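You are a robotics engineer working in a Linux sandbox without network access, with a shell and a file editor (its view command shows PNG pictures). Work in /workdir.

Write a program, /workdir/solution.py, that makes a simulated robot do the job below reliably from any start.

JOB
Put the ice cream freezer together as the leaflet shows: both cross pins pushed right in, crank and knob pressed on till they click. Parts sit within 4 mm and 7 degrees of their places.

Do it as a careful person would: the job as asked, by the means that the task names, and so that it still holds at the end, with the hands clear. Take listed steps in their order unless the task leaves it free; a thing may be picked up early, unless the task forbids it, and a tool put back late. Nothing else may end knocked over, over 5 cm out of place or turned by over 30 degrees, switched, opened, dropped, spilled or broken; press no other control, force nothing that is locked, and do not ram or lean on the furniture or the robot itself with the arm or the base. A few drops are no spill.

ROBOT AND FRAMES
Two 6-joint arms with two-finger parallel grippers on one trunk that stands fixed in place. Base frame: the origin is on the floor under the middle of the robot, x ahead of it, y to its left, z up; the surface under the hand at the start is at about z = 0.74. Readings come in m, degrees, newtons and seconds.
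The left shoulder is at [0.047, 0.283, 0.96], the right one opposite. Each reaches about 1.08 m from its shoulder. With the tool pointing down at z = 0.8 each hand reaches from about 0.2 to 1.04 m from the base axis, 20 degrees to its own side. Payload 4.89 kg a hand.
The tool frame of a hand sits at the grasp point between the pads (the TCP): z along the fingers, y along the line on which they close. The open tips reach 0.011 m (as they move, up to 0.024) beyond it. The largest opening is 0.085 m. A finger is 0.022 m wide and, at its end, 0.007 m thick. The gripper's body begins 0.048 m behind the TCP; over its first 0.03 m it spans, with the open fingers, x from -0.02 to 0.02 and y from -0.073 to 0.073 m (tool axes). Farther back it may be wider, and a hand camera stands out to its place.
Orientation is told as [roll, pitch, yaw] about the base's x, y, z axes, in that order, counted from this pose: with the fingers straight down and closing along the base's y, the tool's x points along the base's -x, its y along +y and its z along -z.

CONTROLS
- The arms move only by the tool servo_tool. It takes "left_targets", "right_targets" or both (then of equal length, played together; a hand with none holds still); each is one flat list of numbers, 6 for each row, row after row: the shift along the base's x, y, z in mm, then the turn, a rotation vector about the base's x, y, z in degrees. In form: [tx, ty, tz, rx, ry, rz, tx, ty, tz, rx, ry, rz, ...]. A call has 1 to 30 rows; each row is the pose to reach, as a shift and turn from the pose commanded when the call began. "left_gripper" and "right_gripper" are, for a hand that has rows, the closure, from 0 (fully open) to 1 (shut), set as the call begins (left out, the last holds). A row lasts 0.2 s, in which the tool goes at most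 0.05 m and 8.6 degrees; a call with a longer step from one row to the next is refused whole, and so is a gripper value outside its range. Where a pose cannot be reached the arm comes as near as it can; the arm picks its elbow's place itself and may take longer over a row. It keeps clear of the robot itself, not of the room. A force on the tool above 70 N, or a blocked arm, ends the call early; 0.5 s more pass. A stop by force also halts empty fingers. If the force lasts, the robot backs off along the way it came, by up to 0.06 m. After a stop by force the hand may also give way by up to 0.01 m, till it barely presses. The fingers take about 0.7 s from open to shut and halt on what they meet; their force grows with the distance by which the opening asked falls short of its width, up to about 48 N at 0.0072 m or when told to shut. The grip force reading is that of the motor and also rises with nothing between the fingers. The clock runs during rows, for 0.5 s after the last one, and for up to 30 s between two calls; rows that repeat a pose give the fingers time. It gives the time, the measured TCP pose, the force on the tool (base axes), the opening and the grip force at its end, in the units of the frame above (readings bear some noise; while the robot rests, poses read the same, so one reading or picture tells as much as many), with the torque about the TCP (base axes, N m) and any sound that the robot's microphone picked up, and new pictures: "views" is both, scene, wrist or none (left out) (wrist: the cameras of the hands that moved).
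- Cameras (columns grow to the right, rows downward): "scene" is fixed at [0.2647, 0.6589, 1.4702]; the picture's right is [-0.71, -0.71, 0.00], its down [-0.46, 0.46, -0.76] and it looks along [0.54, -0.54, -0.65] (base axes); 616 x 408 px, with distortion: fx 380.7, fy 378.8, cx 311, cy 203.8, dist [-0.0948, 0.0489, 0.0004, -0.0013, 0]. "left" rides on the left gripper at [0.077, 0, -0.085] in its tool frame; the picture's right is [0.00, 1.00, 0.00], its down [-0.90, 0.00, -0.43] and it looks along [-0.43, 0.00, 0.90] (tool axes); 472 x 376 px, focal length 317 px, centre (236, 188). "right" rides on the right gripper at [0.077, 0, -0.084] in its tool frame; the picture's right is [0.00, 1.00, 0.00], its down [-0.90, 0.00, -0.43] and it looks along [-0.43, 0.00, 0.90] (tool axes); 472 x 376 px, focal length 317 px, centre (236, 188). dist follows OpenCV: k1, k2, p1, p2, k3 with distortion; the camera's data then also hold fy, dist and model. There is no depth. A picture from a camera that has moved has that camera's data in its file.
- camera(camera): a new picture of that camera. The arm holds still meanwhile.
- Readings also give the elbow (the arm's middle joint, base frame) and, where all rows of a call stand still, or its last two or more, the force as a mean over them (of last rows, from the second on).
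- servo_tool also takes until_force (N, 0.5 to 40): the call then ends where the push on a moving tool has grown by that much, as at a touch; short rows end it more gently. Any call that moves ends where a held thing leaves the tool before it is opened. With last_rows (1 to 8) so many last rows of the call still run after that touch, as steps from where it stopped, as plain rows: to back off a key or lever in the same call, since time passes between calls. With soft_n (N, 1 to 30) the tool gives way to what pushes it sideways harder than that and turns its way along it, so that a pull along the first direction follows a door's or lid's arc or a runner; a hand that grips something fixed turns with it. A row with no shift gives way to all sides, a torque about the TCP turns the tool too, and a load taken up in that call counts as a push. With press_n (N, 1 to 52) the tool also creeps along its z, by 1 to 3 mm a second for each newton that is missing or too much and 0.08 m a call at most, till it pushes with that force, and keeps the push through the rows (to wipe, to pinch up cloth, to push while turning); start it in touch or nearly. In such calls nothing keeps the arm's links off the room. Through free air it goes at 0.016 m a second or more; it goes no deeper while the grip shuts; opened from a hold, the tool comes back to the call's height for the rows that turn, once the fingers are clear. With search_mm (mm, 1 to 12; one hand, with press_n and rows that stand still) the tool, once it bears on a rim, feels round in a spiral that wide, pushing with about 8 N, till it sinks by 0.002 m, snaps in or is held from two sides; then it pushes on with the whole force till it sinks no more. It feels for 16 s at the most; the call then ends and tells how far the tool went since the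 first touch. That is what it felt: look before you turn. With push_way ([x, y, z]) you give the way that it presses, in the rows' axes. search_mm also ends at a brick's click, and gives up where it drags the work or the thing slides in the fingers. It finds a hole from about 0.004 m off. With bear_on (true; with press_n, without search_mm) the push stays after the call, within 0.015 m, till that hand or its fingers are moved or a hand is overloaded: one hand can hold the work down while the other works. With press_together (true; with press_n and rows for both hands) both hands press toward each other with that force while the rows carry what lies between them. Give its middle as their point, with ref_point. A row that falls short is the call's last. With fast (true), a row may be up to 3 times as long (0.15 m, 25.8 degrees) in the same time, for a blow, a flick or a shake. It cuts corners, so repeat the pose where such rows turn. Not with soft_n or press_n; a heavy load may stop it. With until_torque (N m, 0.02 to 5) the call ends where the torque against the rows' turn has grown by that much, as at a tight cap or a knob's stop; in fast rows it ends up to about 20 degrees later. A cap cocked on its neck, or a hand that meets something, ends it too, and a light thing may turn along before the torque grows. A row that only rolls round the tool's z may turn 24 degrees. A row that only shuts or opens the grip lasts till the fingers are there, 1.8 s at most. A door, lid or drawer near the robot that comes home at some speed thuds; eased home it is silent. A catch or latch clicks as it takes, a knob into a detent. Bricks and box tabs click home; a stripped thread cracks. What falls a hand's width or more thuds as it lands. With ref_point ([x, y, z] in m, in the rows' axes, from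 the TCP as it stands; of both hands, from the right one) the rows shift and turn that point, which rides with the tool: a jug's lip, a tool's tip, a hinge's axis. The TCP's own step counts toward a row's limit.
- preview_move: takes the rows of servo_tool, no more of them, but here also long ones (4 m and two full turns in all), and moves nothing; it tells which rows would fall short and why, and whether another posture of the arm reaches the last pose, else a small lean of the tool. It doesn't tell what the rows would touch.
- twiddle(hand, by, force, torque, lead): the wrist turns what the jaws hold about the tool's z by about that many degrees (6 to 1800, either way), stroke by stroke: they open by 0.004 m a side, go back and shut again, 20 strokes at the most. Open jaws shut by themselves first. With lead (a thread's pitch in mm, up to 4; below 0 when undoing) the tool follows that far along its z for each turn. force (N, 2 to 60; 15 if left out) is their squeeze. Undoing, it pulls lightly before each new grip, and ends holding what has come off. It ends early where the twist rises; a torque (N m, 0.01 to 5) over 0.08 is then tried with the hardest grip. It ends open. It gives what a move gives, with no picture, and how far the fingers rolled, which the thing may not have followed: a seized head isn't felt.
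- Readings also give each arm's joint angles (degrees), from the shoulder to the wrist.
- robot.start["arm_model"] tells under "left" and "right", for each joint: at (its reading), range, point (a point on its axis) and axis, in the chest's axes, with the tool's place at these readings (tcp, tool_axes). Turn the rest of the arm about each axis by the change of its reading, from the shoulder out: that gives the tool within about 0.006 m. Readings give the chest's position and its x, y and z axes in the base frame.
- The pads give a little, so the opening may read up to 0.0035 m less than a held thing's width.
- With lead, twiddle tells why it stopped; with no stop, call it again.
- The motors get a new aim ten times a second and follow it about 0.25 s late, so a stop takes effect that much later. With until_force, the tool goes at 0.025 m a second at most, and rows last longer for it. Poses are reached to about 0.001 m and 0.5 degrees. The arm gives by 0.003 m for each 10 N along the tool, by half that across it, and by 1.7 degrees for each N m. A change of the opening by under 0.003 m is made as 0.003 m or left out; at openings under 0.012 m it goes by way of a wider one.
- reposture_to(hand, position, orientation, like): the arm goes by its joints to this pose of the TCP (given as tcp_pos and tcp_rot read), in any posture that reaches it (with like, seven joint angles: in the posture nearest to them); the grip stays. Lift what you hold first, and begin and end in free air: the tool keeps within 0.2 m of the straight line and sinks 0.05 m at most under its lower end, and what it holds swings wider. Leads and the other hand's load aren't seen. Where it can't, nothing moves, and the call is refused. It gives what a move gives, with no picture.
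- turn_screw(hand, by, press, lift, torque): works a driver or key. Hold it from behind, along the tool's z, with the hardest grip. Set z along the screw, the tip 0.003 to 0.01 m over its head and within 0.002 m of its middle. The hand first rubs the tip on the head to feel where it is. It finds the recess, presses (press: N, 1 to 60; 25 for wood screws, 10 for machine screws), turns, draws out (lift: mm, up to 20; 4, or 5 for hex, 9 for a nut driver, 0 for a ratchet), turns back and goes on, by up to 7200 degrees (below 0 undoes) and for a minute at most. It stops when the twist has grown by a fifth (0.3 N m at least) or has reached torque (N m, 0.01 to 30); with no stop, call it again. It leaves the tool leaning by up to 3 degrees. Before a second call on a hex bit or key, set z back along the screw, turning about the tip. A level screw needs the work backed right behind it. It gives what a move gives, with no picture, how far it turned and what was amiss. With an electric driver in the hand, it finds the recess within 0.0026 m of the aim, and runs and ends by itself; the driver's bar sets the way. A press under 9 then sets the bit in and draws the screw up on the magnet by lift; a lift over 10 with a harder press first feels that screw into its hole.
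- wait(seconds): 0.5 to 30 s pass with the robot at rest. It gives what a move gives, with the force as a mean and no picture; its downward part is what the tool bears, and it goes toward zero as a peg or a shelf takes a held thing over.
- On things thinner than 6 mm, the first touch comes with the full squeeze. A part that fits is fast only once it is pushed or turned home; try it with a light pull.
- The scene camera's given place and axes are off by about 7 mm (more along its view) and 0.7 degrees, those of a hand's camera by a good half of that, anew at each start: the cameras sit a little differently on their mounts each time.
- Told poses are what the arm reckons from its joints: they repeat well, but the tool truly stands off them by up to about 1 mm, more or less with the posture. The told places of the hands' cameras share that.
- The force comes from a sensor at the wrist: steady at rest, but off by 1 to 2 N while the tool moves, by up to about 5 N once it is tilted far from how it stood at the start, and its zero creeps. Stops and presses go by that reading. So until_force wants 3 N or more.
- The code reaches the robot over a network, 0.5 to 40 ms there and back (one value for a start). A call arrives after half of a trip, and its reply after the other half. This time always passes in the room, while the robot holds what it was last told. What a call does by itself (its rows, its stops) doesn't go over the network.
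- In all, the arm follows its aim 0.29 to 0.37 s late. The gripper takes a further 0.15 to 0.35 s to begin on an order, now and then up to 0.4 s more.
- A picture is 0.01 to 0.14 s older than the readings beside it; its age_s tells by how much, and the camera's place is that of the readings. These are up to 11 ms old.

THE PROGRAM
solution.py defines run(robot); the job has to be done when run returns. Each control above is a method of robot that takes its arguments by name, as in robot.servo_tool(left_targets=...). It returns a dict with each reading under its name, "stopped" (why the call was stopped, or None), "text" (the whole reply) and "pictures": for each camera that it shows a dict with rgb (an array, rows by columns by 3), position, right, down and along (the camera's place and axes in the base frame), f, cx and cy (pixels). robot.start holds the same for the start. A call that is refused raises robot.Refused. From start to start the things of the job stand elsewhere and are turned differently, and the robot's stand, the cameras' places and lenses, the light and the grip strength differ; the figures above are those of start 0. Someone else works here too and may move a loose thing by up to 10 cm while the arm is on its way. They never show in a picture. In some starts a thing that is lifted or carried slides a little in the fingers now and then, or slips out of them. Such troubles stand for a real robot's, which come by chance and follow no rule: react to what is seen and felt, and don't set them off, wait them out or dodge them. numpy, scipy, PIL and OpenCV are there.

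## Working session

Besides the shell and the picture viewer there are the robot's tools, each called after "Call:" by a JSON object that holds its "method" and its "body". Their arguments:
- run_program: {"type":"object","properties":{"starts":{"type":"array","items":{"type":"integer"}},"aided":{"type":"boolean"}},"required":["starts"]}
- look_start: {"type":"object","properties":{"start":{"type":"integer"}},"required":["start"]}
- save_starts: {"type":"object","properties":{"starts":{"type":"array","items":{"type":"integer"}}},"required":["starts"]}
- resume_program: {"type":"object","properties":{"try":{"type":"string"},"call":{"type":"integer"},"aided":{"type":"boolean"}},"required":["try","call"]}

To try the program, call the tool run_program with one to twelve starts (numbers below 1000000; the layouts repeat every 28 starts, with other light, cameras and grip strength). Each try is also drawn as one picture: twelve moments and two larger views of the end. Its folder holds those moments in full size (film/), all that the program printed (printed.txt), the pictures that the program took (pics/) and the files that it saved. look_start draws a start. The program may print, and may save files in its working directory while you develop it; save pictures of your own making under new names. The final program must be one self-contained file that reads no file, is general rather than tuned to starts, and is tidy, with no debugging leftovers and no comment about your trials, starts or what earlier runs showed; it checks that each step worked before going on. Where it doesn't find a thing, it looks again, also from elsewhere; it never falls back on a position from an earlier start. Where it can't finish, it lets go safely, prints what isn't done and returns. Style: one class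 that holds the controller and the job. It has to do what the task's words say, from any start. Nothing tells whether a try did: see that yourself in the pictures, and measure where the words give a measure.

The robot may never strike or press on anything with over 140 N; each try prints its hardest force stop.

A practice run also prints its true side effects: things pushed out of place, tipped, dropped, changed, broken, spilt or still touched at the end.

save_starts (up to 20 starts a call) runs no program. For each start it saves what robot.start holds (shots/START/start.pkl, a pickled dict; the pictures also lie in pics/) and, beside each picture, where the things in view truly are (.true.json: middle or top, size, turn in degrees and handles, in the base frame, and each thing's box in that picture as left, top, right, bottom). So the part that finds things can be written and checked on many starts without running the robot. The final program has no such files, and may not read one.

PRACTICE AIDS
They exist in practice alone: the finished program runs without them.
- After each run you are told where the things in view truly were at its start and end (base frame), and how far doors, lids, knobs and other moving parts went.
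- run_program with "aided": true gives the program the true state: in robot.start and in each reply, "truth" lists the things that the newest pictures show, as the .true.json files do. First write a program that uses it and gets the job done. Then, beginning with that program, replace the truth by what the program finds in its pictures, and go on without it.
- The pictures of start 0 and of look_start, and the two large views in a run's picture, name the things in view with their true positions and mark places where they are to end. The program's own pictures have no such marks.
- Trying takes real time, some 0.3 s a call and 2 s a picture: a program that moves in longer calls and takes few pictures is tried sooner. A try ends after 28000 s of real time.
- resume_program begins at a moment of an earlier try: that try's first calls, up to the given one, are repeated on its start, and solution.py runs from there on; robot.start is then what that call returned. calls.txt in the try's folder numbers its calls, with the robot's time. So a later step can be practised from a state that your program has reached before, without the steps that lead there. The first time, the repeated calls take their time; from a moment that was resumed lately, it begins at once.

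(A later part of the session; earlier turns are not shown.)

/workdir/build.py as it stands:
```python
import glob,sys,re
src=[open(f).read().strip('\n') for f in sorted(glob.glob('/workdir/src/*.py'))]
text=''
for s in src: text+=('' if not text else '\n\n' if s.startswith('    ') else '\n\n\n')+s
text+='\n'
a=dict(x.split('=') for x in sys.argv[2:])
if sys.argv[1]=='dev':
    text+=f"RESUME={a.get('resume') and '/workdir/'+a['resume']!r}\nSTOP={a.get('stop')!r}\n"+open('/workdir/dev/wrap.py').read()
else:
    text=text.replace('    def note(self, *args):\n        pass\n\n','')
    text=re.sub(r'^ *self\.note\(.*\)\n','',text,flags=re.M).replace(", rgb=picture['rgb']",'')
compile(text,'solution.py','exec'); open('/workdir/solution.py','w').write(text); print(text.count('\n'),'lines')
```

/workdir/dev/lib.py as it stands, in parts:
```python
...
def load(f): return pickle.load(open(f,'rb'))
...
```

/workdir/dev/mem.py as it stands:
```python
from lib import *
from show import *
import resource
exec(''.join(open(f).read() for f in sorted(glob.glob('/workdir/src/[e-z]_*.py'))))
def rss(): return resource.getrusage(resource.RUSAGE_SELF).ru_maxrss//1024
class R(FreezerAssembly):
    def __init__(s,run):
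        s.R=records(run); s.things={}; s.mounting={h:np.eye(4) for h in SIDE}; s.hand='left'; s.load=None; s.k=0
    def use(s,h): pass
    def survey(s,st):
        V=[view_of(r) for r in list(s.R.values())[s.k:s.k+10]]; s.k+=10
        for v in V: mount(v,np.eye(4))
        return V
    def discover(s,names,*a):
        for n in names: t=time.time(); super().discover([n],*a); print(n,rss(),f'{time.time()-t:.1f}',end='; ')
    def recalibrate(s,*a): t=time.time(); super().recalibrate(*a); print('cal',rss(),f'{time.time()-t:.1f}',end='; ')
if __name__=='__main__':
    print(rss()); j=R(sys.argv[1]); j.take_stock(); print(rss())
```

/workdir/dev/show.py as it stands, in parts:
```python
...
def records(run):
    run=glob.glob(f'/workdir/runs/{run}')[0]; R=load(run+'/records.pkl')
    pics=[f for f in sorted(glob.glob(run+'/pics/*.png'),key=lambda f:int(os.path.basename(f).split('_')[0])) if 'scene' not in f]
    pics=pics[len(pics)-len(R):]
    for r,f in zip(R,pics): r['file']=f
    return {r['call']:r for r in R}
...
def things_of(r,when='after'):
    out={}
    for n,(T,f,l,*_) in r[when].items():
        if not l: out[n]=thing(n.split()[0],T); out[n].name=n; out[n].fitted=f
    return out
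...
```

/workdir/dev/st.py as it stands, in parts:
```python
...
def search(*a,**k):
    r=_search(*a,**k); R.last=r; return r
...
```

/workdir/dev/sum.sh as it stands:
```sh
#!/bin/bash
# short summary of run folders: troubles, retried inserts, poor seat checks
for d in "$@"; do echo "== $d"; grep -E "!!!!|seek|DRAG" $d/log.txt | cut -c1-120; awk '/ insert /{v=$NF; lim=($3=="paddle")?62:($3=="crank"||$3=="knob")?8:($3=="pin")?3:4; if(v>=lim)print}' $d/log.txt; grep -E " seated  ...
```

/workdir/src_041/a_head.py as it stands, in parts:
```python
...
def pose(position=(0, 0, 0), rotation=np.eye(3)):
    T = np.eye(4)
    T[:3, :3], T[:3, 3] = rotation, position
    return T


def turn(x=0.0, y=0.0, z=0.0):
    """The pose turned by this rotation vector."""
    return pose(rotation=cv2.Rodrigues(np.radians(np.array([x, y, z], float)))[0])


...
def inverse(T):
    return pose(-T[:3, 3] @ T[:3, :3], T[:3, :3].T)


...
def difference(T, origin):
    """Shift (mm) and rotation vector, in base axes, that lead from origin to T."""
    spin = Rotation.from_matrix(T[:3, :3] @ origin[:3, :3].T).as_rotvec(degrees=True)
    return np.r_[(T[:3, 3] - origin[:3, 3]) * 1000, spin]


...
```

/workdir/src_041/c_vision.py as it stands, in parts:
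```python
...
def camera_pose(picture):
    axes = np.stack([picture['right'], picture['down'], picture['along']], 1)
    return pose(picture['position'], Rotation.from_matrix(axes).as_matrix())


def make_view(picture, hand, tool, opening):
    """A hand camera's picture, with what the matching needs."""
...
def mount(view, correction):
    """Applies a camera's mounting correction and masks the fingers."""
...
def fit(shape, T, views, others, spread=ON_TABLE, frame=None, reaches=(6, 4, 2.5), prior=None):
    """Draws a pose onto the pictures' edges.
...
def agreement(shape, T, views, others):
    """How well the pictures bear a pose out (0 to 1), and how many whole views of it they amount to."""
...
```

Call:
{"method": "run_program", "body": {"starts": [95,96,97,98,99,100,101,102,103]}}

```text
start 95: the program ran to its end; ended at 756 s after 382 calls; force stops 0; side effects: freezer grip on the floor; picture: runs/041_start95/film.png
truly, at the start (base frame, m): ice cream freezer tub middle [0.922, 0.174, 0.828], turned 162.0 degrees; cream can middle [0.712, 0.167, 0.798], turned 145.0 degrees; freezer dasher middle [0.998, 0.368, 0.831], turned 119.0 degrees; beech paddle middle [0.764, 0.38, 0.804], turned -77.0 degrees; beech paddle middle [0.818, 0.392, 0.804], turned -77.0 degrees; can lid middle [0.806, 0.513, 0.756], turned 160.0 degrees; crank frame middle [0.791, -0.37, 0.752], turned 158.0 degrees; cross pin middle [0.733, 0.034, 0.748], turned 84.0 degrees; cross pin middle [0.731, -0.048, 0.748], turned -93.0 degrees; freezer crank middle [0.785, -0.129, 0.752], turned 156.0 degrees; crank knob middle [0.697, -0.228, 0.762], turned -62.0 degrees
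truly, at the end (base frame, m): ice cream freezer tub middle [0.752, 0.11, 0.828], turned -90.0 degrees; can lid middle [0.753, 0.11, 0.878], turned 105.0 degrees; crank frame middle [0.752, 0.109, 0.91], turned -90.0 degrees; cross pin middle [0.739, 0.022, 0.906], turned -90.0 degrees; cross pin middle [0.74, 0.198, 0.906], turned -90.0 degrees; freezer crank middle [0.752, 0.078, 0.939], turned -92.0 degrees; crank knob middle [0.689, -0.614, 0.013], turned 153.0 degrees
Trying again: the knob slipped out
Stopped (the knob is nowhere in sight). Not done: knob.

start 96: the program ran to its end; ended at 759 s after 391 calls; force stops 0; side effects: none; picture: runs/041_start96/film.png
truly, at the start (base frame, m): ice cream freezer tub middle [0.961, 0.065, 0.828], turned 105.0 degrees; cream can middle [0.697, 0.036, 0.798], turned 81.0 degrees; freezer dasher middle [0.775, -0.075, 0.831], turned -51.0 degrees; beech paddle middle [0.901, 0.329, 0.804], turned -75.0 degrees; beech paddle middle [0.955, 0.344, 0.804], turned -75.0 degrees; can lid middle [0.766, 0.19, 0.756], turned -81.0 degrees; crank frame middle [0.802, -0.357, 0.752], turned -7.0 degrees; cross pin middle [0.787, 0.003, 0.748], turned 95.0 degrees; cross pin middle [0.744, -0.279, 0.748], turned 91.0 degrees; freezer crank middle [0.847, -0.225, 0.752], turned -33.0 degrees; crank knob middle [0.655, -0.359, 0.753], turned 27.0 degrees
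truly, at the end (base frame, m): ice cream freezer tub middle [0.711, -0.04, 0.828], turned -90.0 degrees; cream can middle [0.711, -0.039, 0.812], turned 60.0 degrees; can lid middle [0.711, -0.04, 0.878], turned -120.0 degrees; crank frame middle [0.711, -0.041, 0.91], turned 90.0 degrees; cross pin middle [0.699, 0.048, 0.906], turned -90.0 degrees; cross pin middle [0.7, -0.128, 0.906], turned -90.0 degrees; freezer crank middle [0.714, -0.072, 0.939], turned -85.0 degrees; crank knob middle [0.717, -0.106, 0.954], turned -44.0 degrees
The freezer is put together.

start 97: the program ran to its end; ended at 631 s after 336 calls; force stops 0; side effects: none; picture: runs/041_start97/film.png
truly, at the start (base frame, m): ice cream freezer tub middle [0.858, -0.074, 0.828], turned 3.0 degrees; cream can middle [0.64, 0.083, 0.798], turned 32.0 degrees; freezer dasher middle [0.886, 0.345, 0.831], turned -51.0 degrees; beech paddle middle [0.834, 0.087, 0.804], turned -57.0 degrees; beech paddle middle [0.881, 0.117, 0.804], turned -57.0 degrees; can lid middle [0.727, 0.315, 0.756], turned -84.0 degrees; crank frame middle [0.893, -0.375, 0.752], turned -101.0 degrees; cross pin middle [0.695, -0.142, 0.748], turned -150.0 degrees; cross pin middle [0.73, -0.241, 0.748], turned 136.0 degrees; freezer crank middle [0.816, -0.275, 0.756], turned -91.0 degrees; crank knob middle [0.746, -0.374, 0.753], turned -39.0 degrees
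truly, at the end (base frame, m): ice cream freezer tub middle [0.701, -0.02, 0.828], turned -90.0 degrees; cream can middle [0.701, -0.02, 0.812], turned 33.0 degrees; can lid middle [0.701, -0.021, 0.878], turned -120.0 degrees; crank frame middle [0.701, -0.021, 0.91], turned -90.0 degrees; cross pin middle [0.69, -0.109, 0.906], turned -89.0 degrees; cross pin middle [0.689, 0.067, 0.906], turned -90.0 degrees; freezer crank middle [0.701, -0.053, 0.939], turned -90.0 degrees; crank knob middle [0.701, -0.087, 0.954], turned -21.0 degrees
The freezer is put together.

start 98: the program ran to its end; ended at 740 s after 409 calls; force stops 0; side effects: none; picture: runs/041_start98/film.png
truly, at the start (base frame, m): ice cream freezer tub middle [0.782, 0.07, 0.828], turned -179.0 degrees; cream can middle [0.69, 0.233, 0.798], turned -113.0 degrees; freezer dasher middle [0.747, 0.512, 0.831], turned 117.0 degrees; beech paddle middle [0.88, 0.38, 0.804], turned -99.0 degrees; beech paddle middle [0.935, 0.372, 0.804], turned -99.0 degrees; can lid middle [0.939, 0.227, 0.756], turned -12.0 degrees; crank frame middle [0.877, -0.191, 0.752], turned -93.0 degrees; cross pin middle [0.686, -0.067, 0.748], turned 100.0 degrees; cross pin middle [0.685, -0.146, 0.748], turned -63.0 degrees; freezer crank middle [0.759, -0.237, 0.752], turned -51.0 degrees; crank knob middle [0.665, -0.303, 0.753], turned 168.0 degrees; leaflet middle [1.045, -0.313, 0.873], turned -84.0 degrees
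truly, at the end (base frame, m): ice cream freezer tub middle [0.774, 0.06, 0.828], turned -90.0 degrees; cream can middle [0.774, 0.061, 0.812], turned -105.0 degrees; can lid middle [0.774, 0.061, 0.878], turned -30.0 degrees; crank frame middle [0.774, 0.06, 0.91], turned -90.0 degrees; cross pin middle [0.762, -0.027, 0.906], turned -90.0 degrees; cross pin middle [0.762, 0.148, 0.906], turned -89.0 degrees; freezer crank middle [0.775, 0.029, 0.939], turned -89.0 degrees; crank knob middle [0.775, -0.005, 0.954], turned -166.0 degrees
Trying again: the pin 2 does not go in
The freezer is put together.

start 99: the program ran to its end; ended at 621 s after 326 calls; force stops 0; side effects: none; picture: runs/041_start99/film.png
truly, at the start (base frame, m): ice cream freezer tub middle [0.841, 0.021, 0.828], turned -85.0 degrees; cream can middle [0.716, 0.209, 0.798], turned -89.0 degrees; freezer dasher middle [1.0, 0.111, 0.831], turned -154.0 degrees; beech paddle middle [0.855, 0.31, 0.804], turned -112.0 degrees; beech paddle middle [0.906, 0.289, 0.804], turned -112.0 degrees; can lid middle [0.677, 0.35, 0.756], turned -178.0 degrees; crank frame middle [0.914, -0.296, 0.752], turned 67.0 degrees; cross pin middle [0.665, -0.02, 0.748], turned -122.0 degrees; cross pin middle [0.655, -0.187, 0.748], turned 99.0 degrees; freezer crank middle [0.778, -0.147, 0.752], turned 167.0 degrees; crank knob middle [0.767, -0.29, 0.762], turned -97.0 degrees
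truly, at the end (base frame, m): ice cream freezer tub middle [0.761, 0.079, 0.828], turned -90.0 degrees; cream can middle [0.761, 0.08, 0.812], turned -120.0 degrees; can lid middle [0.761, 0.08, 0.878], turned 151.0 degrees; crank frame middle [0.761, 0.079, 0.91], turned 90.0 degrees; cross pin middle [0.75, -0.009, 0.906], turned -90.0 degrees; cross pin middle [0.749, 0.167, 0.906], turned -91.0 degrees; freezer crank middle [0.761, 0.048, 0.939], turned -90.0 degrees; crank knob middle [0.761, 0.014, 0.954], turned -56.0 degrees
The freezer is put together.

start 100: the program ran to its end; ended at 631 s after 338 calls; force stops 0; side effects: none; picture: runs/041_start100/film.png
truly, at the start (base frame, m): ice cream freezer tub middle [0.737, 0.066, 0.828], turned -58.0 degrees; cream can middle [0.68, 0.263, 0.798], turned 18.0 degrees; freezer dasher middle [0.945, 0.078, 0.831], turned -91.0 degrees; beech paddle middle [0.797, 0.294, 0.804], turned -67.0 degrees; beech paddle middle [0.849, 0.316, 0.804], turned -67.0 degrees; can lid middle [0.662, 0.493, 0.756], turned 70.0 degrees; crank frame middle [0.926, -0.182, 0.752], turned 89.0 degrees; cross pin middle [0.681, -0.179, 0.748], turned 14.0 degrees; cross pin middle [0.75, -0.187, 0.748], turned 169.0 degrees; freezer crank middle [0.855, -0.171, 0.752], turned 76.0 degrees; crank knob middle [0.784, -0.298, 0.753], turned -26.0 degrees
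truly, at the end (base frame, m): ice cream freezer tub middle [0.741, 0.033, 0.828], turned -90.0 degrees; cream can middle [0.741, 0.033, 0.812], turned 22.0 degrees; can lid middle [0.741, 0.033, 0.878], turned 15.0 degrees; crank frame middle [0.741, 0.033, 0.91], turned 90.0 degrees; cross pin middle [0.728, 0.12, 0.906], turned -90.0 degrees; cross pin middle [0.729, -0.055, 0.906], turned -91.0 degrees; freezer crank middle [0.74, 0.001, 0.939], turned -90.0 degrees; crank knob middle [0.741, -0.033, 0.954], turned -12.0 degrees
The freezer is put together.

start 101: the program ran to its end; ended at 660 s after 340 calls; force stops 0; side effects: none; picture: runs/041_start101/film.png
truly, at the start (base frame, m): ice cream freezer tub middle [0.748, 0.145, 0.828], turned 149.0 degrees; cream can middle [0.732, 0.353, 0.798], turned 72.0 degrees; freezer dasher middle [0.678, -0.089, 0.831], turned -20.0 degrees; beech paddle middle [0.837, 0.366, 0.804], turned -90.0 degrees; beech paddle middle [0.893, 0.366, 0.804], turned -90.0 degrees; can lid middle [0.988, 0.153, 0.756], turned -21.0 degrees; crank frame middle [0.868, -0.112, 0.752], turned 171.0 degrees; cross pin middle [0.82, -0.039, 0.748], turned -77.0 degrees; cross pin middle [0.677, -0.262, 0.748], turned -163.0 degrees; freezer crank middle [0.787, -0.291, 0.752], turned 12.0 degrees; crank knob middle [0.863, -0.389, 0.753], turned -105.0 degrees
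truly, at the end (base frame, m): ice cream freezer tub middle [0.722, 0.11, 0.828], turned -90.0 degrees; cream can middle [0.722, 0.11, 0.812], turned 15.0 degrees; can lid middle [0.723, 0.11, 0.878], turned -53.0 degrees; crank frame middle [0.722, 0.11, 0.91], turned -90.0 degrees; cross pin middle [0.711, 0.021, 0.906], turned -90.0 degrees; cross pin middle [0.709, 0.198, 0.906], turned -90.0 degrees; freezer crank middle [0.723, 0.078, 0.939], turned -90.0 degrees; crank knob middle [0.723, 0.044, 0.954], turned 120.0 degrees
The freezer is put together.

start 102: the program ran to its end; ended at 846 s after 437 calls; force stops 0; side effects: none; picture: runs/041_start102/film.png
truly, at the start (base frame, m): ice cream freezer tub middle [0.781, -0.028, 0.828], turned 175.0 degrees; cream can middle [0.68, 0.165, 0.798], turned 21.0 degrees; freezer dasher middle [0.833, 0.216, 0.831], turned -148.0 degrees; beech paddle middle [0.948, 0.25, 0.804], turned -87.0 degrees; beech paddle middle [1.004, 0.253, 0.804], turned -87.0 degrees; can lid middle [0.729, 0.334, 0.756], turned -5.0 degrees; crank frame middle [0.824, -0.402, 0.752], turned 124.0 degrees; cross pin middle [0.703, -0.173, 0.748], turned -86.0 degrees; cross pin middle [0.709, -0.245, 0.748], turned -171.0 degrees; freezer crank middle [0.845, -0.177, 0.752], turned -24.0 degrees; crank knob middle [0.695, -0.361, 0.753], turned 61.0 degrees
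truly, at the end (base frame, m): ice cream freezer tub middle [0.721, 0.03, 0.828], turned -89.0 degrees; cream can middle [0.721, 0.03, 0.812], turned -7.0 degrees; can lid middle [0.721, 0.03, 0.878], turned -37.0 degrees; crank frame middle [0.721, 0.029, 0.91], turned -89.0 degrees; cross pin middle [0.709, -0.058, 0.906], turned -89.0 degrees; cross pin middle [0.708, 0.117, 0.906], turned -90.0 degrees; freezer crank middle [0.721, -0.003, 0.939], turned -90.0 degrees; crank knob middle [0.721, -0.037, 0.954], turned -49.0 degrees
Trying again: the tub slipped out
Trying again: the tub slipped out
Trying again: the knob slipped out
The freezer is put together.

start 103: the program ran to its end; ended at 685 s after 349 calls; force stops 0; side effects: none; picture: runs/041_start103/film.png
truly, at the start (base frame, m): ice cream freezer tub middle [0.877, 0.109, 0.828], turned -2.0 degrees; cream can middle [0.673, 0.002, 0.798], turned -34.0 degrees; freezer dasher middle [0.913, 0.518, 0.831], turned 35.0 degrees; beech paddle middle [0.943, 0.33, 0.804], turned -97.0 degrees; beech paddle middle [0.998, 0.323, 0.804], turned -97.0 degrees; can lid middle [0.701, 0.153, 0.756], turned 104.0 degrees; crank frame middle [0.838, -0.385, 0.752], turned -153.0 degrees; cross pin middle [0.704, -0.113, 0.748], turned -54.0 degrees; cross pin middle [0.831, -0.218, 0.748], turned 104.0 degrees; freezer crank middle [0.84, -0.105, 0.756], turned -64.0 degrees; crank knob middle [0.653, -0.283, 0.753], turned 89.0 degrees
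truly, at the end (base frame, m): ice cream freezer tub middle [0.731, 0.101, 0.828], turned -90.0 degrees; cream can middle [0.731, 0.102, 0.812], turned -67.0 degrees; can lid middle [0.731, 0.102, 0.878], turned 82.0 degrees; crank frame middle [0.73, 0.101, 0.91], turned -90.0 degrees; cross pin middle [0.718, 0.19, 0.906], turned -90.0 degrees; cross pin middle [0.719, 0.013, 0.906], turned -90.0 degrees; freezer crank middle [0.731, 0.07, 0.939], turned -89.0 degrees; crank knob middle [0.731, 0.036, 0.954], turned -149.0 degrees
Trying again: the dasher slipped out
The freezer is put together.
```

```bash
cd /workdir && md5sum solution.py && ls runs/041_start95 && cat runs/041_start95/printed.txt && grep -n -i "left the tool\|thud" runs/041_start95/calls.txt | cut -c1-260; head -5 runs/041_start95/calls.txt | cut -c1-260; tail -60 runs/041_start96/calls.txt | cut -c1-170 | head -5
```

```text
75ce6e61e7a92b21bec5992d804cb99b  solution.py
calls.txt
film
film.png
pics
printed.txt
solution.py
Trying again: the knob slipped out
Stopped (the knob is nowhere in sight). Not done: knob.
1 3.4 s servo_tool
2 5.7 s servo_tool
3 5.7 s camera
4 7.4 s servo_tool
5 9.7 s servo_tool
332 655.2 s camera
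333 657.7 s servo_tool
334 659.4 s servo_tool
335 659.4 s camera
336 662.6 s servo_tool
```

View /workdir/runs/041_start95/film.png

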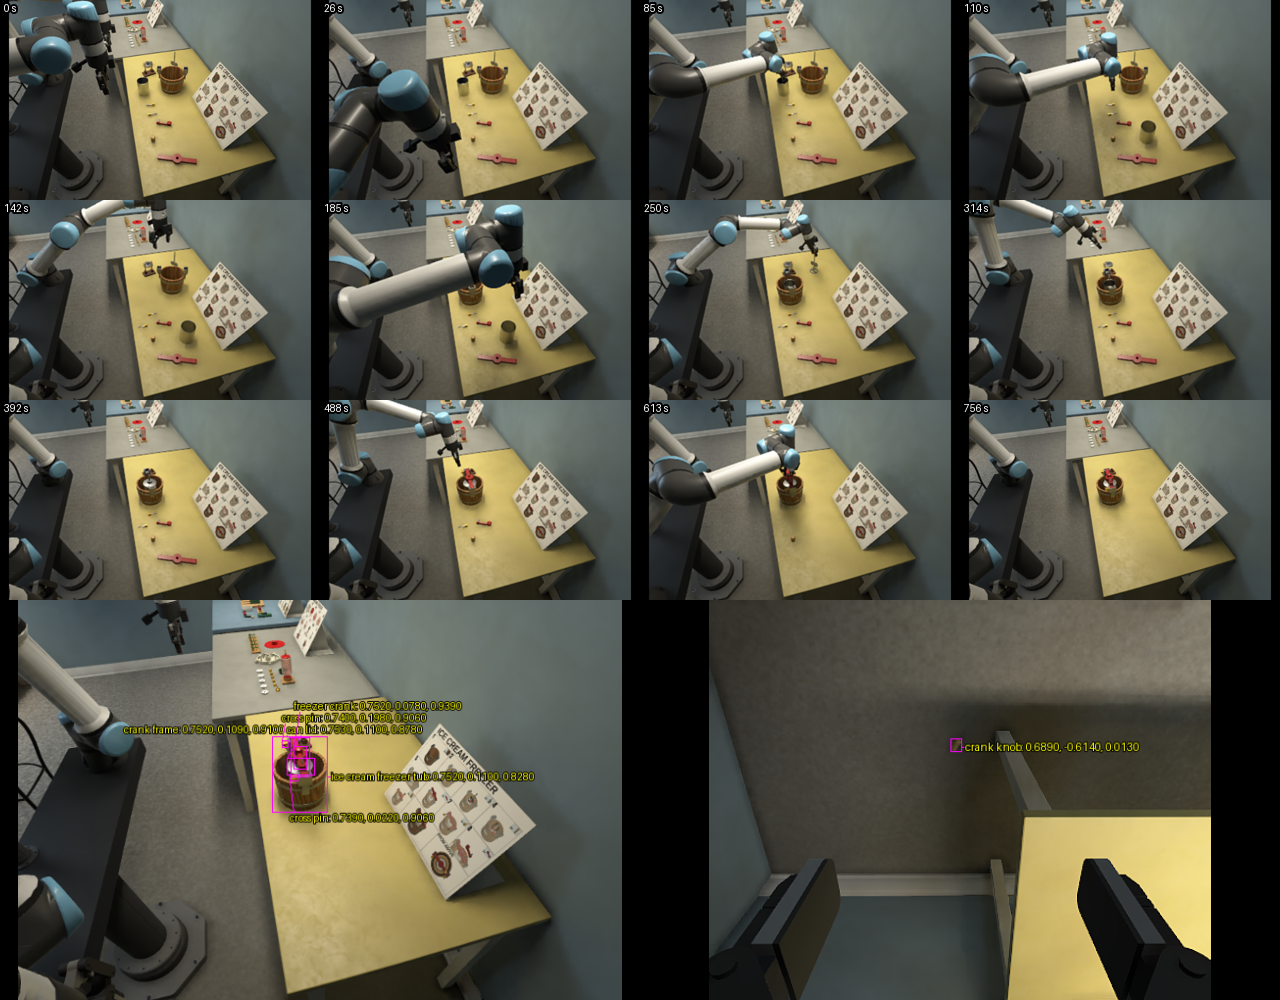

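```bash
cd /workdir && python - <<'E'
import glob,re
for d in sorted(glob.glob('runs/03[249]_*')+glob.glob('runs/040_*')+glob.glob('runs/029_*')):
    L=open(d+'/log.txt').read().split('\n'); out=[]; tub=None; last=None
    for l in L:
        m=re.search(r'track tub .* y(-?\d+) t',l)
        if m: tub=int(m[1])
        m=re.search(r'track crank (\S+) .* y(-?\d+) t',l)
        if m: last=(float(m[1]),int(m[2]))
        m=re.search(r'align crank (\S+)',l)
        if m: out.append(f'{float(m[1]):+.1f}(true {last[1]-tub:+d}, s{last[0]})')
    if out: print(d[5:],*out)
E
cat dev/st.py | head -20; ls runs/041_start96/pics | tail -8
```

```text
029_start51 +0.5(true +0, s0.9) +1.1(true +1, s0.89)
029_start52 +0.2(true +0, s0.89) +0.7(true +0, s0.88)
029_start53 +0.7(true +0, s0.92) +1.4(true +1, s0.9)
029_start54 -0.3(true +0, s0.86) +0.4(true +0, s0.89)
029_start55 +0.3(true +1, s0.81) +1.0(true +1, s0.7)
029_start56 -0.0(true +0, s0.86) +0.6(true +0, s0.86)
029_start57 -0.2(true +0, s0.85) +1.2(true +1, s0.85)
032_start60 -0.0(true -1, s0.86) -0.0(true -1, s0.88)
032_start61 +0.2(true +0, s0.9) +0.9(true +1, s0.88)
032_start62 +0.0(true +0, s0.86) +1.1(true +1, s0.85)
032_start63 -0.2(true -1, s0.89) -1.7(true -2, s0.84)
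032_start64 +0.2(true +0, s0.88) +0.4(true +1, s0.79)
032_start65 +0.0(true +0, s0.86) +0.8(true +1, s0.9)
032_start67 -0.2(true +0, s0.85) +0.5(true +1, s0.69)
034_start68 +0.5(true +0, s0.9) +0.8(true +1, s0.89)
034_start69 +0.3(true +0, s0.91) +1.1(true +1, s0.9)
034_start70 +0.1(true +0, s0.85) +0.7(true +0, s0.87)
034_start71 +0.8(true +0, s0.86) +1.0(true +1, s0.86)
034_start72 +0.1(true +0, s0.86) +0.6(true +1, s0.87)
034_start73 +0.0(true +0, s0.85) -0.6(true -1, s0.8)
034_start74 -0.1(true -1, s0.87) +0.2(true +0, s0.88)
039_start77 +0.3(true +1, s0.91) +0.6(true +1, s0.7)
039_start78 -0.0(true +0, s0.88) +0.7(true +1, s0.9)
039_start79 +0.1(true +0, s0.9) +0.8(true +1, s0.85)
039_start80 +0.1(true +0, s0.88) +1.2(true +1, s0.85)
039_start81 +0.0(true +0, s0.92) +0.3(true +0, s0.88)
039_start82 +0.9(true +1, s0.86) +1.5(true +2, s0.85)
039_start83 -0.1(true +0, s0.85) +0.9(true +1, s0.86)
039_start84 -0.1(true +0, s0.85) +3.0(true +1, s0.79)
039_start85 +0.1(true +0, s0.76) +0.4(true +0, s0.69)
040_start86 -0.1(true +0, s0.89) +0.7(true +1, s0.89)
040_start87 +0.2(true +0, s0.84) +1.0(true +1, s0.9)
040_start88 -0.1(true +0, s0.86) +1.5(true +1, s0.9)
040_start89 -0.4(true -1, s0.89) +0.5(true +0, s0.87)
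040_start90 +0.0(true +0, s0.83) +1.2(true +1, s0.81)
040_start91 -0.2(true -1, s0.89) +1.0(true +0, s0.86)
040_start92 +0.3(true +0, s0.87) +1.0(true +1, s0.88)
040_start93 -0.1(true +0, s0.8) +0.6(true +1, s0.81)
040_start94 -0.1(true +0, s0.87) +0.4(true +0, s0.76)
# replay take_stock on recorded runs; print score and error of each find
from mem import *
import builtins
_search=search
def search(*a,**k):
    r=_search(*a,**k); R.last=r; return r
import mem; mem.search=search
FreezerAssembly.discover.__globals__['search']=search
class Q(R):
    def discover(s,names,views,least):
        for n in names:
            if n in s.things: continue
            FreezerAssembly.discover(s,[n],views,least); sc,T=R.last; k=n.split()[0]
            tr=[q for r in list(s.R.values())[:10] for q in r['truth'] if q['name'].split()[-1]==k]
            e=-1
            if tr and T is not None:
                c=apply(T,shape_of(k).corners); c=(c.min(0)+c.max(0))/2; e=min(np.linalg.norm((q['centre']-c)[:2]) for q in tr)*1000
            s.out.append(f'{n[:4]}{n[-1] if " " in n else ""} {sc:.2f}'+(f' !{e:.0f}' if e>12 else ' ?' if e<0 else ''))
    def recalibrate(s,*a): FreezerAssembly.recalibrate(s,*a)
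    def survey(s,st):
424_right.json
424_right.png
427_right.json
427_right.png
434_right.json
434_right.png
438_left.json
438_left.png
```

```bash
cd /workdir && cp solution.py final_041.py && python build.py dev
```

```text
1969 lines
```

Call:
{"method": "run_program", "body": {"starts": [96,98], "aided": true}}

```text
start 96: the program ran to its end; ended at 764 s after 391 calls; force stops 0; side effects: none; picture: runs/042_start96/film.png
truly, at the start (base frame, m): ice cream freezer tub middle [0.961, 0.065, 0.828], turned 105.0 degrees; cream can middle [0.697, 0.036, 0.798], turned 81.0 degrees; freezer dasher middle [0.775, -0.075, 0.831], turned -51.0 degrees; beech paddle middle [0.901, 0.329, 0.804], turned -75.0 degrees; beech paddle middle [0.955, 0.344, 0.804], turned -75.0 degrees; can lid middle [0.766, 0.19, 0.756], turned -81.0 degrees; crank frame middle [0.802, -0.357, 0.752], turned -7.0 degrees; cross pin middle [0.787, 0.003, 0.748], turned 95.0 degrees; cross pin middle [0.744, -0.279, 0.748], turned 91.0 degrees; freezer crank middle [0.847, -0.225, 0.752], turned -33.0 degrees; crank knob middle [0.655, -0.359, 0.753], turned 27.0 degrees
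truly, at the end (base frame, m): ice cream freezer tub middle [0.711, -0.04, 0.828], turned -90.0 degrees; cream can middle [0.711, -0.039, 0.812], turned 60.0 degrees; can lid middle [0.711, -0.039, 0.878], turned -120.0 degrees; crank frame middle [0.711, -0.04, 0.91], turned 91.0 degrees; cross pin middle [0.696, 0.048, 0.906], turned -89.0 degrees; cross pin middle [0.699, -0.128, 0.906], turned -89.0 degrees; freezer crank middle [0.711, -0.071, 0.939], turned -89.0 degrees; crank knob middle [0.712, -0.105, 0.954], turned -46.0 degrees
The freezer is put together.
calls 391 pics 136 t 764 cpu 93 MB 243

start 98: the program ran to its end; ended at 660 s after 345 calls; force stops 0; side effects: none; picture: runs/042_start98/film.png
truly, at the start (base frame, m): ice cream freezer tub middle [0.782, 0.07, 0.828], turned -179.0 degrees; cream can middle [0.69, 0.233, 0.798], turned -113.0 degrees; freezer dasher middle [0.747, 0.512, 0.831], turned 117.0 degrees; beech paddle middle [0.88, 0.38, 0.804], turned -99.0 degrees; beech paddle middle [0.935, 0.372, 0.804], turned -99.0 degrees; can lid middle [0.939, 0.227, 0.756], turned -12.0 degrees; crank frame middle [0.877, -0.191, 0.752], turned -93.0 degrees; cross pin middle [0.686, -0.067, 0.748], turned 100.0 degrees; cross pin middle [0.685, -0.146, 0.748], turned -63.0 degrees; freezer crank middle [0.759, -0.237, 0.752], turned -51.0 degrees; crank knob middle [0.665, -0.303, 0.753], turned 168.0 degrees; leaflet middle [1.045, -0.313, 0.873], turned -84.0 degrees
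truly, at the end (base frame, m): ice cream freezer tub middle [0.772, 0.06, 0.828], turned -90.0 degrees; cream can middle [0.772, 0.06, 0.812], turned -104.0 degrees; can lid middle [0.772, 0.06, 0.878], turned -44.0 degrees; crank frame middle [0.772, 0.059, 0.91], turned -90.0 degrees; cross pin middle [0.76, 0.147, 0.906], turned -90.0 degrees; cross pin middle [0.76, -0.028, 0.906], turned -90.0 degrees; freezer crank middle [0.772, 0.028, 0.939], turned -90.0 degrees; crank knob middle [0.773, -0.006, 0.954], turned -168.0 degrees
The freezer is put together.
calls 345 pics 122 t 660 cpu 79 MB 243
```

```bash
cd /workdir && d=$(ls -d runs/04[2-9]_start96 | tail -1); echo $d; awk '/===== install knob/{f=1} f' $d/log.txt | grep -v "track tub" | tail -62 | cut -c1-135; dev/sum.sh ${d%96}98 | cut -c1-100
```

```text
runs/042_start96
   [344] r10 g0.00 p 606.4 -384.7 980.1 r 0 -35 27 F 1 0 0 w85.1  
   [345] r2 u12 g0.00 p 605.9 -384.3 917.7 r 0 -34 27 F 1 0 0 w85.1  
346 track knob 0.98 1.00 [0.1 0.2 -0.1 -0.0 0.0 0.0] | err [1.2 0.2 1.2] y27 t84 z737
   [347] r1 g0.44 p 605.9 -384.3 917.7 r 0 -34 27 F 1 0 0 w48.4  
   [348] r3 u12 g0.44 p 606.4 -384.7 817.6 r 0 -34 27 F 1 0 0 w48.4  
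349 track knob 0.88 1.00 [0.8 0.2 0.2 -0.0 0.1 -0.0] | err [2.0 0.4 1.3] y27 t84 z737
349 track knob 0.94 2.00 [-1.0 -0.4 0.2 -0.0 0.1 0.1] | err [1.1 -0.0 1.6] y27 t84 z737
   [350] r6 u5 p 636.1 -369.0 768.5 r 0 -34 27 F 1 0 0 w48.4  
   [351] r4 g1.00 p 636.0 -369.0 768.6 r 0 -34 27 F 1 0 1 w27.7  
351 closed 27.70 28.00
352 gripped 0.95 [-0.4 -0.7 0.4 0.0 0.0 -0.7]
   [353] r5  p 636.1 -369.0 798.8 r 0 -34 27 F 1 0 -0 w27.7  
354 load knob 0.95 | err [0.1 -0.5 2.2] y23 t84 z767
   [355] r20  p 736.7 -321.8 814.2 r 1 50 -59 F -1 -1 -2 w28.0  
356 load knob 0.88 | err [-0.3 -0.8 1.2] y-60 t0 z768
   [357] r3 u4 p 736.5 -321.1 785.6 r 1 50 -59 F -1 -0 -1 w27.7 TOUCH 
357 set [-0.1 0.0 1.3 -0.1 0.0 0.3]
   [358] r4 g0.44 p 736.5 -321.2 785.6 r 0 50 -59 F -1 -1 -2 w47.9  
   [359] r6  p 759.4 -360.7 824.7 r 0 50 -59 F -1 -1 -2 w47.9  
360 track knob 0.93 0.97 [-0.2 -0.0 0.1 0.0 -0.1 -0.1] | err [-0.3 -0.0 0.6] y-60 t0 z740
360 plan knob 0 -0.25 right <730 -310 791 lean0 yaw-0> <711 -105 983 lean0 yaw16>
   [361] r16 g0.00 p 729.7 -309.9 950.6 r -0 0 0 F -0 0 -0 w84.8  
362 track knob 0.89 1.00 [-0.1 0.2 -0.1 -0.0 0.1 0.4] | err [-0.3 0.1 0.5] y-60 t0 z740
   [363] r1 g0.44 p 729.7 -309.8 950.5 r -0 0 0 F -1 -0 -0 w47.9  
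   [364] r3 u12 g0.44 p 730.1 -310.0 850.6 r -0 0 0 F -1 0 0 w47.9  
365 track knob 0.95 1.00 [0.1 0.2 0.1 0.0 0.0 0.4] | err [-0.2 0.4 0.6] y-60 t0 z740
365 track knob 0.93 2.00 [-0.0 -0.1 0.0 -0.0 0.0 0.2] | err [-0.3 0.3 0.6] y-60 t0 z740
   [366] r5 u5 p 729.9 -310.0 790.6 r -0 0 1 F -0 0 -0 w47.9  
   [367] r4 g1.00 p 729.9 -310.0 790.8 r -0 0 1 F -0 0 0 w27.7  
367 closed 27.70 28.00
368 gripped 0.76 [0.3 -0.0 0.2 -0.0 0.3 0.3]
   [369] r5  p 729.5 -310.0 820.5 r -0 0 1 F -1 0 -1 w27.7  
370 load knob 0.76 0.89 [-0.4 0.0 0.9 0.0 0.2 0.0] | err [-0.4 0.1 1.3] y-60 t0 z770
   [371] r16  p 711.1 -105.0 1034.9 r -0 -0 15 F -0 -0 -0 w27.7  
372 load knob 0.89 | err [-0.6 0.3 1.6] y-46 t1 z984
372 track crank 0.81 0.99 [-0.6 0.4 0.2 -0.0 0.0 0.1] | err [-0.8 0.2 0.5] y-89 t0 z923
   [373] r4 u4 p 711.1 -105.0 1012.1 r -0 -0 15 F -0 0 0 w27.7  
374 load knob 0.86 | err [-0.3 0.1 1.3] y-46 t1 z961
374 track crank 0.83 0.85 [-0.1 0.1 0.1 0.0 -0.0 -0.1] | err [-0.8 0.2 1.0] y-89 t0 z923
   [375] r2 u4 p 711.1 -105.0 1012.2 r -0 -0 15 F -0 -0 0 w27.7  
   [376] r8 u4 s1 p 711.5 -104.5 984.1 r -0 -0 15 F -1 0 1 w27.7 TOUCH 
   [377] r2 u10 s1 p 711.6 -104.8 983.9 r -0 -0 15 F -1 -1 4 w27.7  
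378 load knob 0.72 0.89 [-0.4 -0.0 0.5 -0.0 1.5 0.0] | err [-0.4 0.5 2.0] y-46 t1 z933
378 track crank 0.88 0.69 [0.3 -0.5 0.3 0.0 0.0 0.2] | err [-0.8 -0.0 1.1] y-89 t0 z923
378 insert knob 2.32
   [379] r4 g0.58 p 711.5 -104.8 984.1 r -0 -0 15 F -1 -0 0 w36.1  
   [380] r5  p 710.9 -104.5 1041.8 r -0 -0 15 F -0 0 -1 w36.1  
381 seated knob 0.94 1.00 4.16 | err [-1.7 0.2 3.2] y-46 t0 z933
   [382] r1 g1.00 p 709.9 -104.2 1041.5 r 0 0 15 F -0 -0 -1 w0.0  
   [383] r1 u12 g1.00 p 710.8 -104.9 1025.8 r 0 0 15 F -0 0 0 w0.0  
   [384] r3 u6 p 710.8 -105.1 1002.4 r 0 0 15 F -1 0 2 w0.0 TOUCH 
   [385] r8 p12 p 711.1 -105.4 1002.2 r -0 -0 15 F -1 -1 10 w0.0 T-0.05 -0.02 -0.01  
   [386] r8 p22 p 711.5 -105.6 1000.9 r -0 -0 15 F -2 -3 20 w0.0 T-0.14 -0.02 0.03  {'heard': 'snap'}
386 pressed knob -0.82 True
   [387] r4  p 711.1 -104.9 1009.4 r 0 0 15 F -0 0 -1 w0.0  
388 track crank 0.84 0.69 [-0.1 0.1 0.2 0.0 0.0 0.4] | err [-0.9 -0.0 1.2] y-89 t0 z923
388 align crank 1.04
388 ===== inspect call 388 cpu 92.56
   [389] r17 g0.00 p 419.8 -599.9 1119.8 r 0 -0 0 F -0 0 -0 w84.8  
   [390] l18 g0.00 p 469.4 -39.3 1060.0 r -0 -20 0 F 0 1 1 w85.1  
391 seated pin 1 0.97 0.73 3.57 | err [-1.4 0.1 0.2] y-89 t4 z896
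391 seated pin 2 0.99 0.73 1.63 | err [-0.5 -0.0 0.2] y-89 t2 z896
== runs/042_start98
321 insert knob 20.89
326 insert knob 20.77
```

```bash
cd /workdir && grep -E "insert pin|seated pin|pressed pin" runs/042_start96/log.txt | cut -c1-110; cd dev && cat > cr.py <<'E'
from show import *
import json
R=records('042_start96'); last=R[max(R)]; mounts={r['hand']:r['mounting'] for r in R.values()}
lens={r['hand']:inverse(r['tool'])@r['told'] for r in R.values()}
th=things_of(last); pics=sorted(glob.glob('/workdir/runs/041_start96/pics/*.png'),key=lambda f:int(os.path.basename(f).split('_')[0]))
ims=[]
for f in pics[-9:]:
    d=json.load(open(f[:-4]+'.json')); d['rgb']=np.array(Image.open(f).convert('RGB')); hand=f[:-4].split('_')[-1]
    v=make_view(d,hand,camera_pose(d)@inverse(lens[hand]),0.03); mount(v,mounts[hand])
    c=th['crank']; oth=[t for t in th.values() if t is not c and t.name!='knob']
    res=[]
    for a in (-4,0,4,8):
        T=fit(c.shape,c.pose@turn(z=a),[v],oth,np.array([1,1,.2,.1,.1,3]),reaches=(5,2.5)); s=agreement(c.shape,T,[v],oth)
        res.append((round(s[0],2),round(s[1],2),round(difference(T,th['tub'].pose)[5],1)))
    print(os.path.basename(f),[tuple(map(float,r)) for r in res])
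E
python cr.py
```

```text
268 insert pin 1 2.07
271 seated pin 1 0.93 0.49 2.20 | err [-0.7 1.3 0.2] y-89 t4 z896
293 insert pin 2 -0.04
296 seated pin 2 0.83 0.61 0.48 | err [-0.7 0.4 0.6] y-89 t2 z897
391 seated pin 1 0.97 0.73 3.57 | err [-1.4 0.1 0.2] y-89 t4 z896
391 seated pin 2 0.99 0.73 1.63 | err [-0.5 -0.0 0.2] y-89 t2 z896
410_right.png [(0.0, 0.0, -3.0), (0.0, 0.0, 1.0), (0.0, 0.0, 5.0), (0.0, 0.0, 9.0)]
414_right.png [(0.0, 0.0, -3.0), (0.0, 0.0, 1.0), (0.0, 0.0, 5.0), (0.0, 0.0, 9.0)]
416_right.png [(0.0, 0.0, -3.0), (0.0, 0.0, 1.0), (0.0, 0.0, 5.0), (0.0, 0.0, 9.0)]
418_right.png [(0.59, 1.0, -2.4), (0.65, 1.0, 1.6), (0.84, 0.99, 3.7), (0.6, 1.0, 6.8)]
420_right.png [(0.52, 1.0, -2.5), (0.59, 1.0, 1.2), (0.76, 0.99, 3.7), (0.53, 1.0, 6.8)]
424_right.png [(0.51, 0.94, -3.3), (0.56, 0.94, 1.8), (0.66, 0.93, 4.1), (0.48, 0.92, 8.0)]
427_right.png [(0.55, 1.0, -2.8), (0.59, 1.0, 1.6), (0.67, 0.99, 4.0), (0.54, 1.0, 6.5)]
434_right.png [(0.48, 1.0, -2.4), (0.55, 0.99, 1.2), (0.68, 1.0, 4.0), (0.49, 0.99, 6.9)]
438_left.png [(0.95, 0.52, 0.1), (0.95, 0.52, 1.9), (0.95, 0.53, 4.6), (0.95, 0.54, 5.9)]
```

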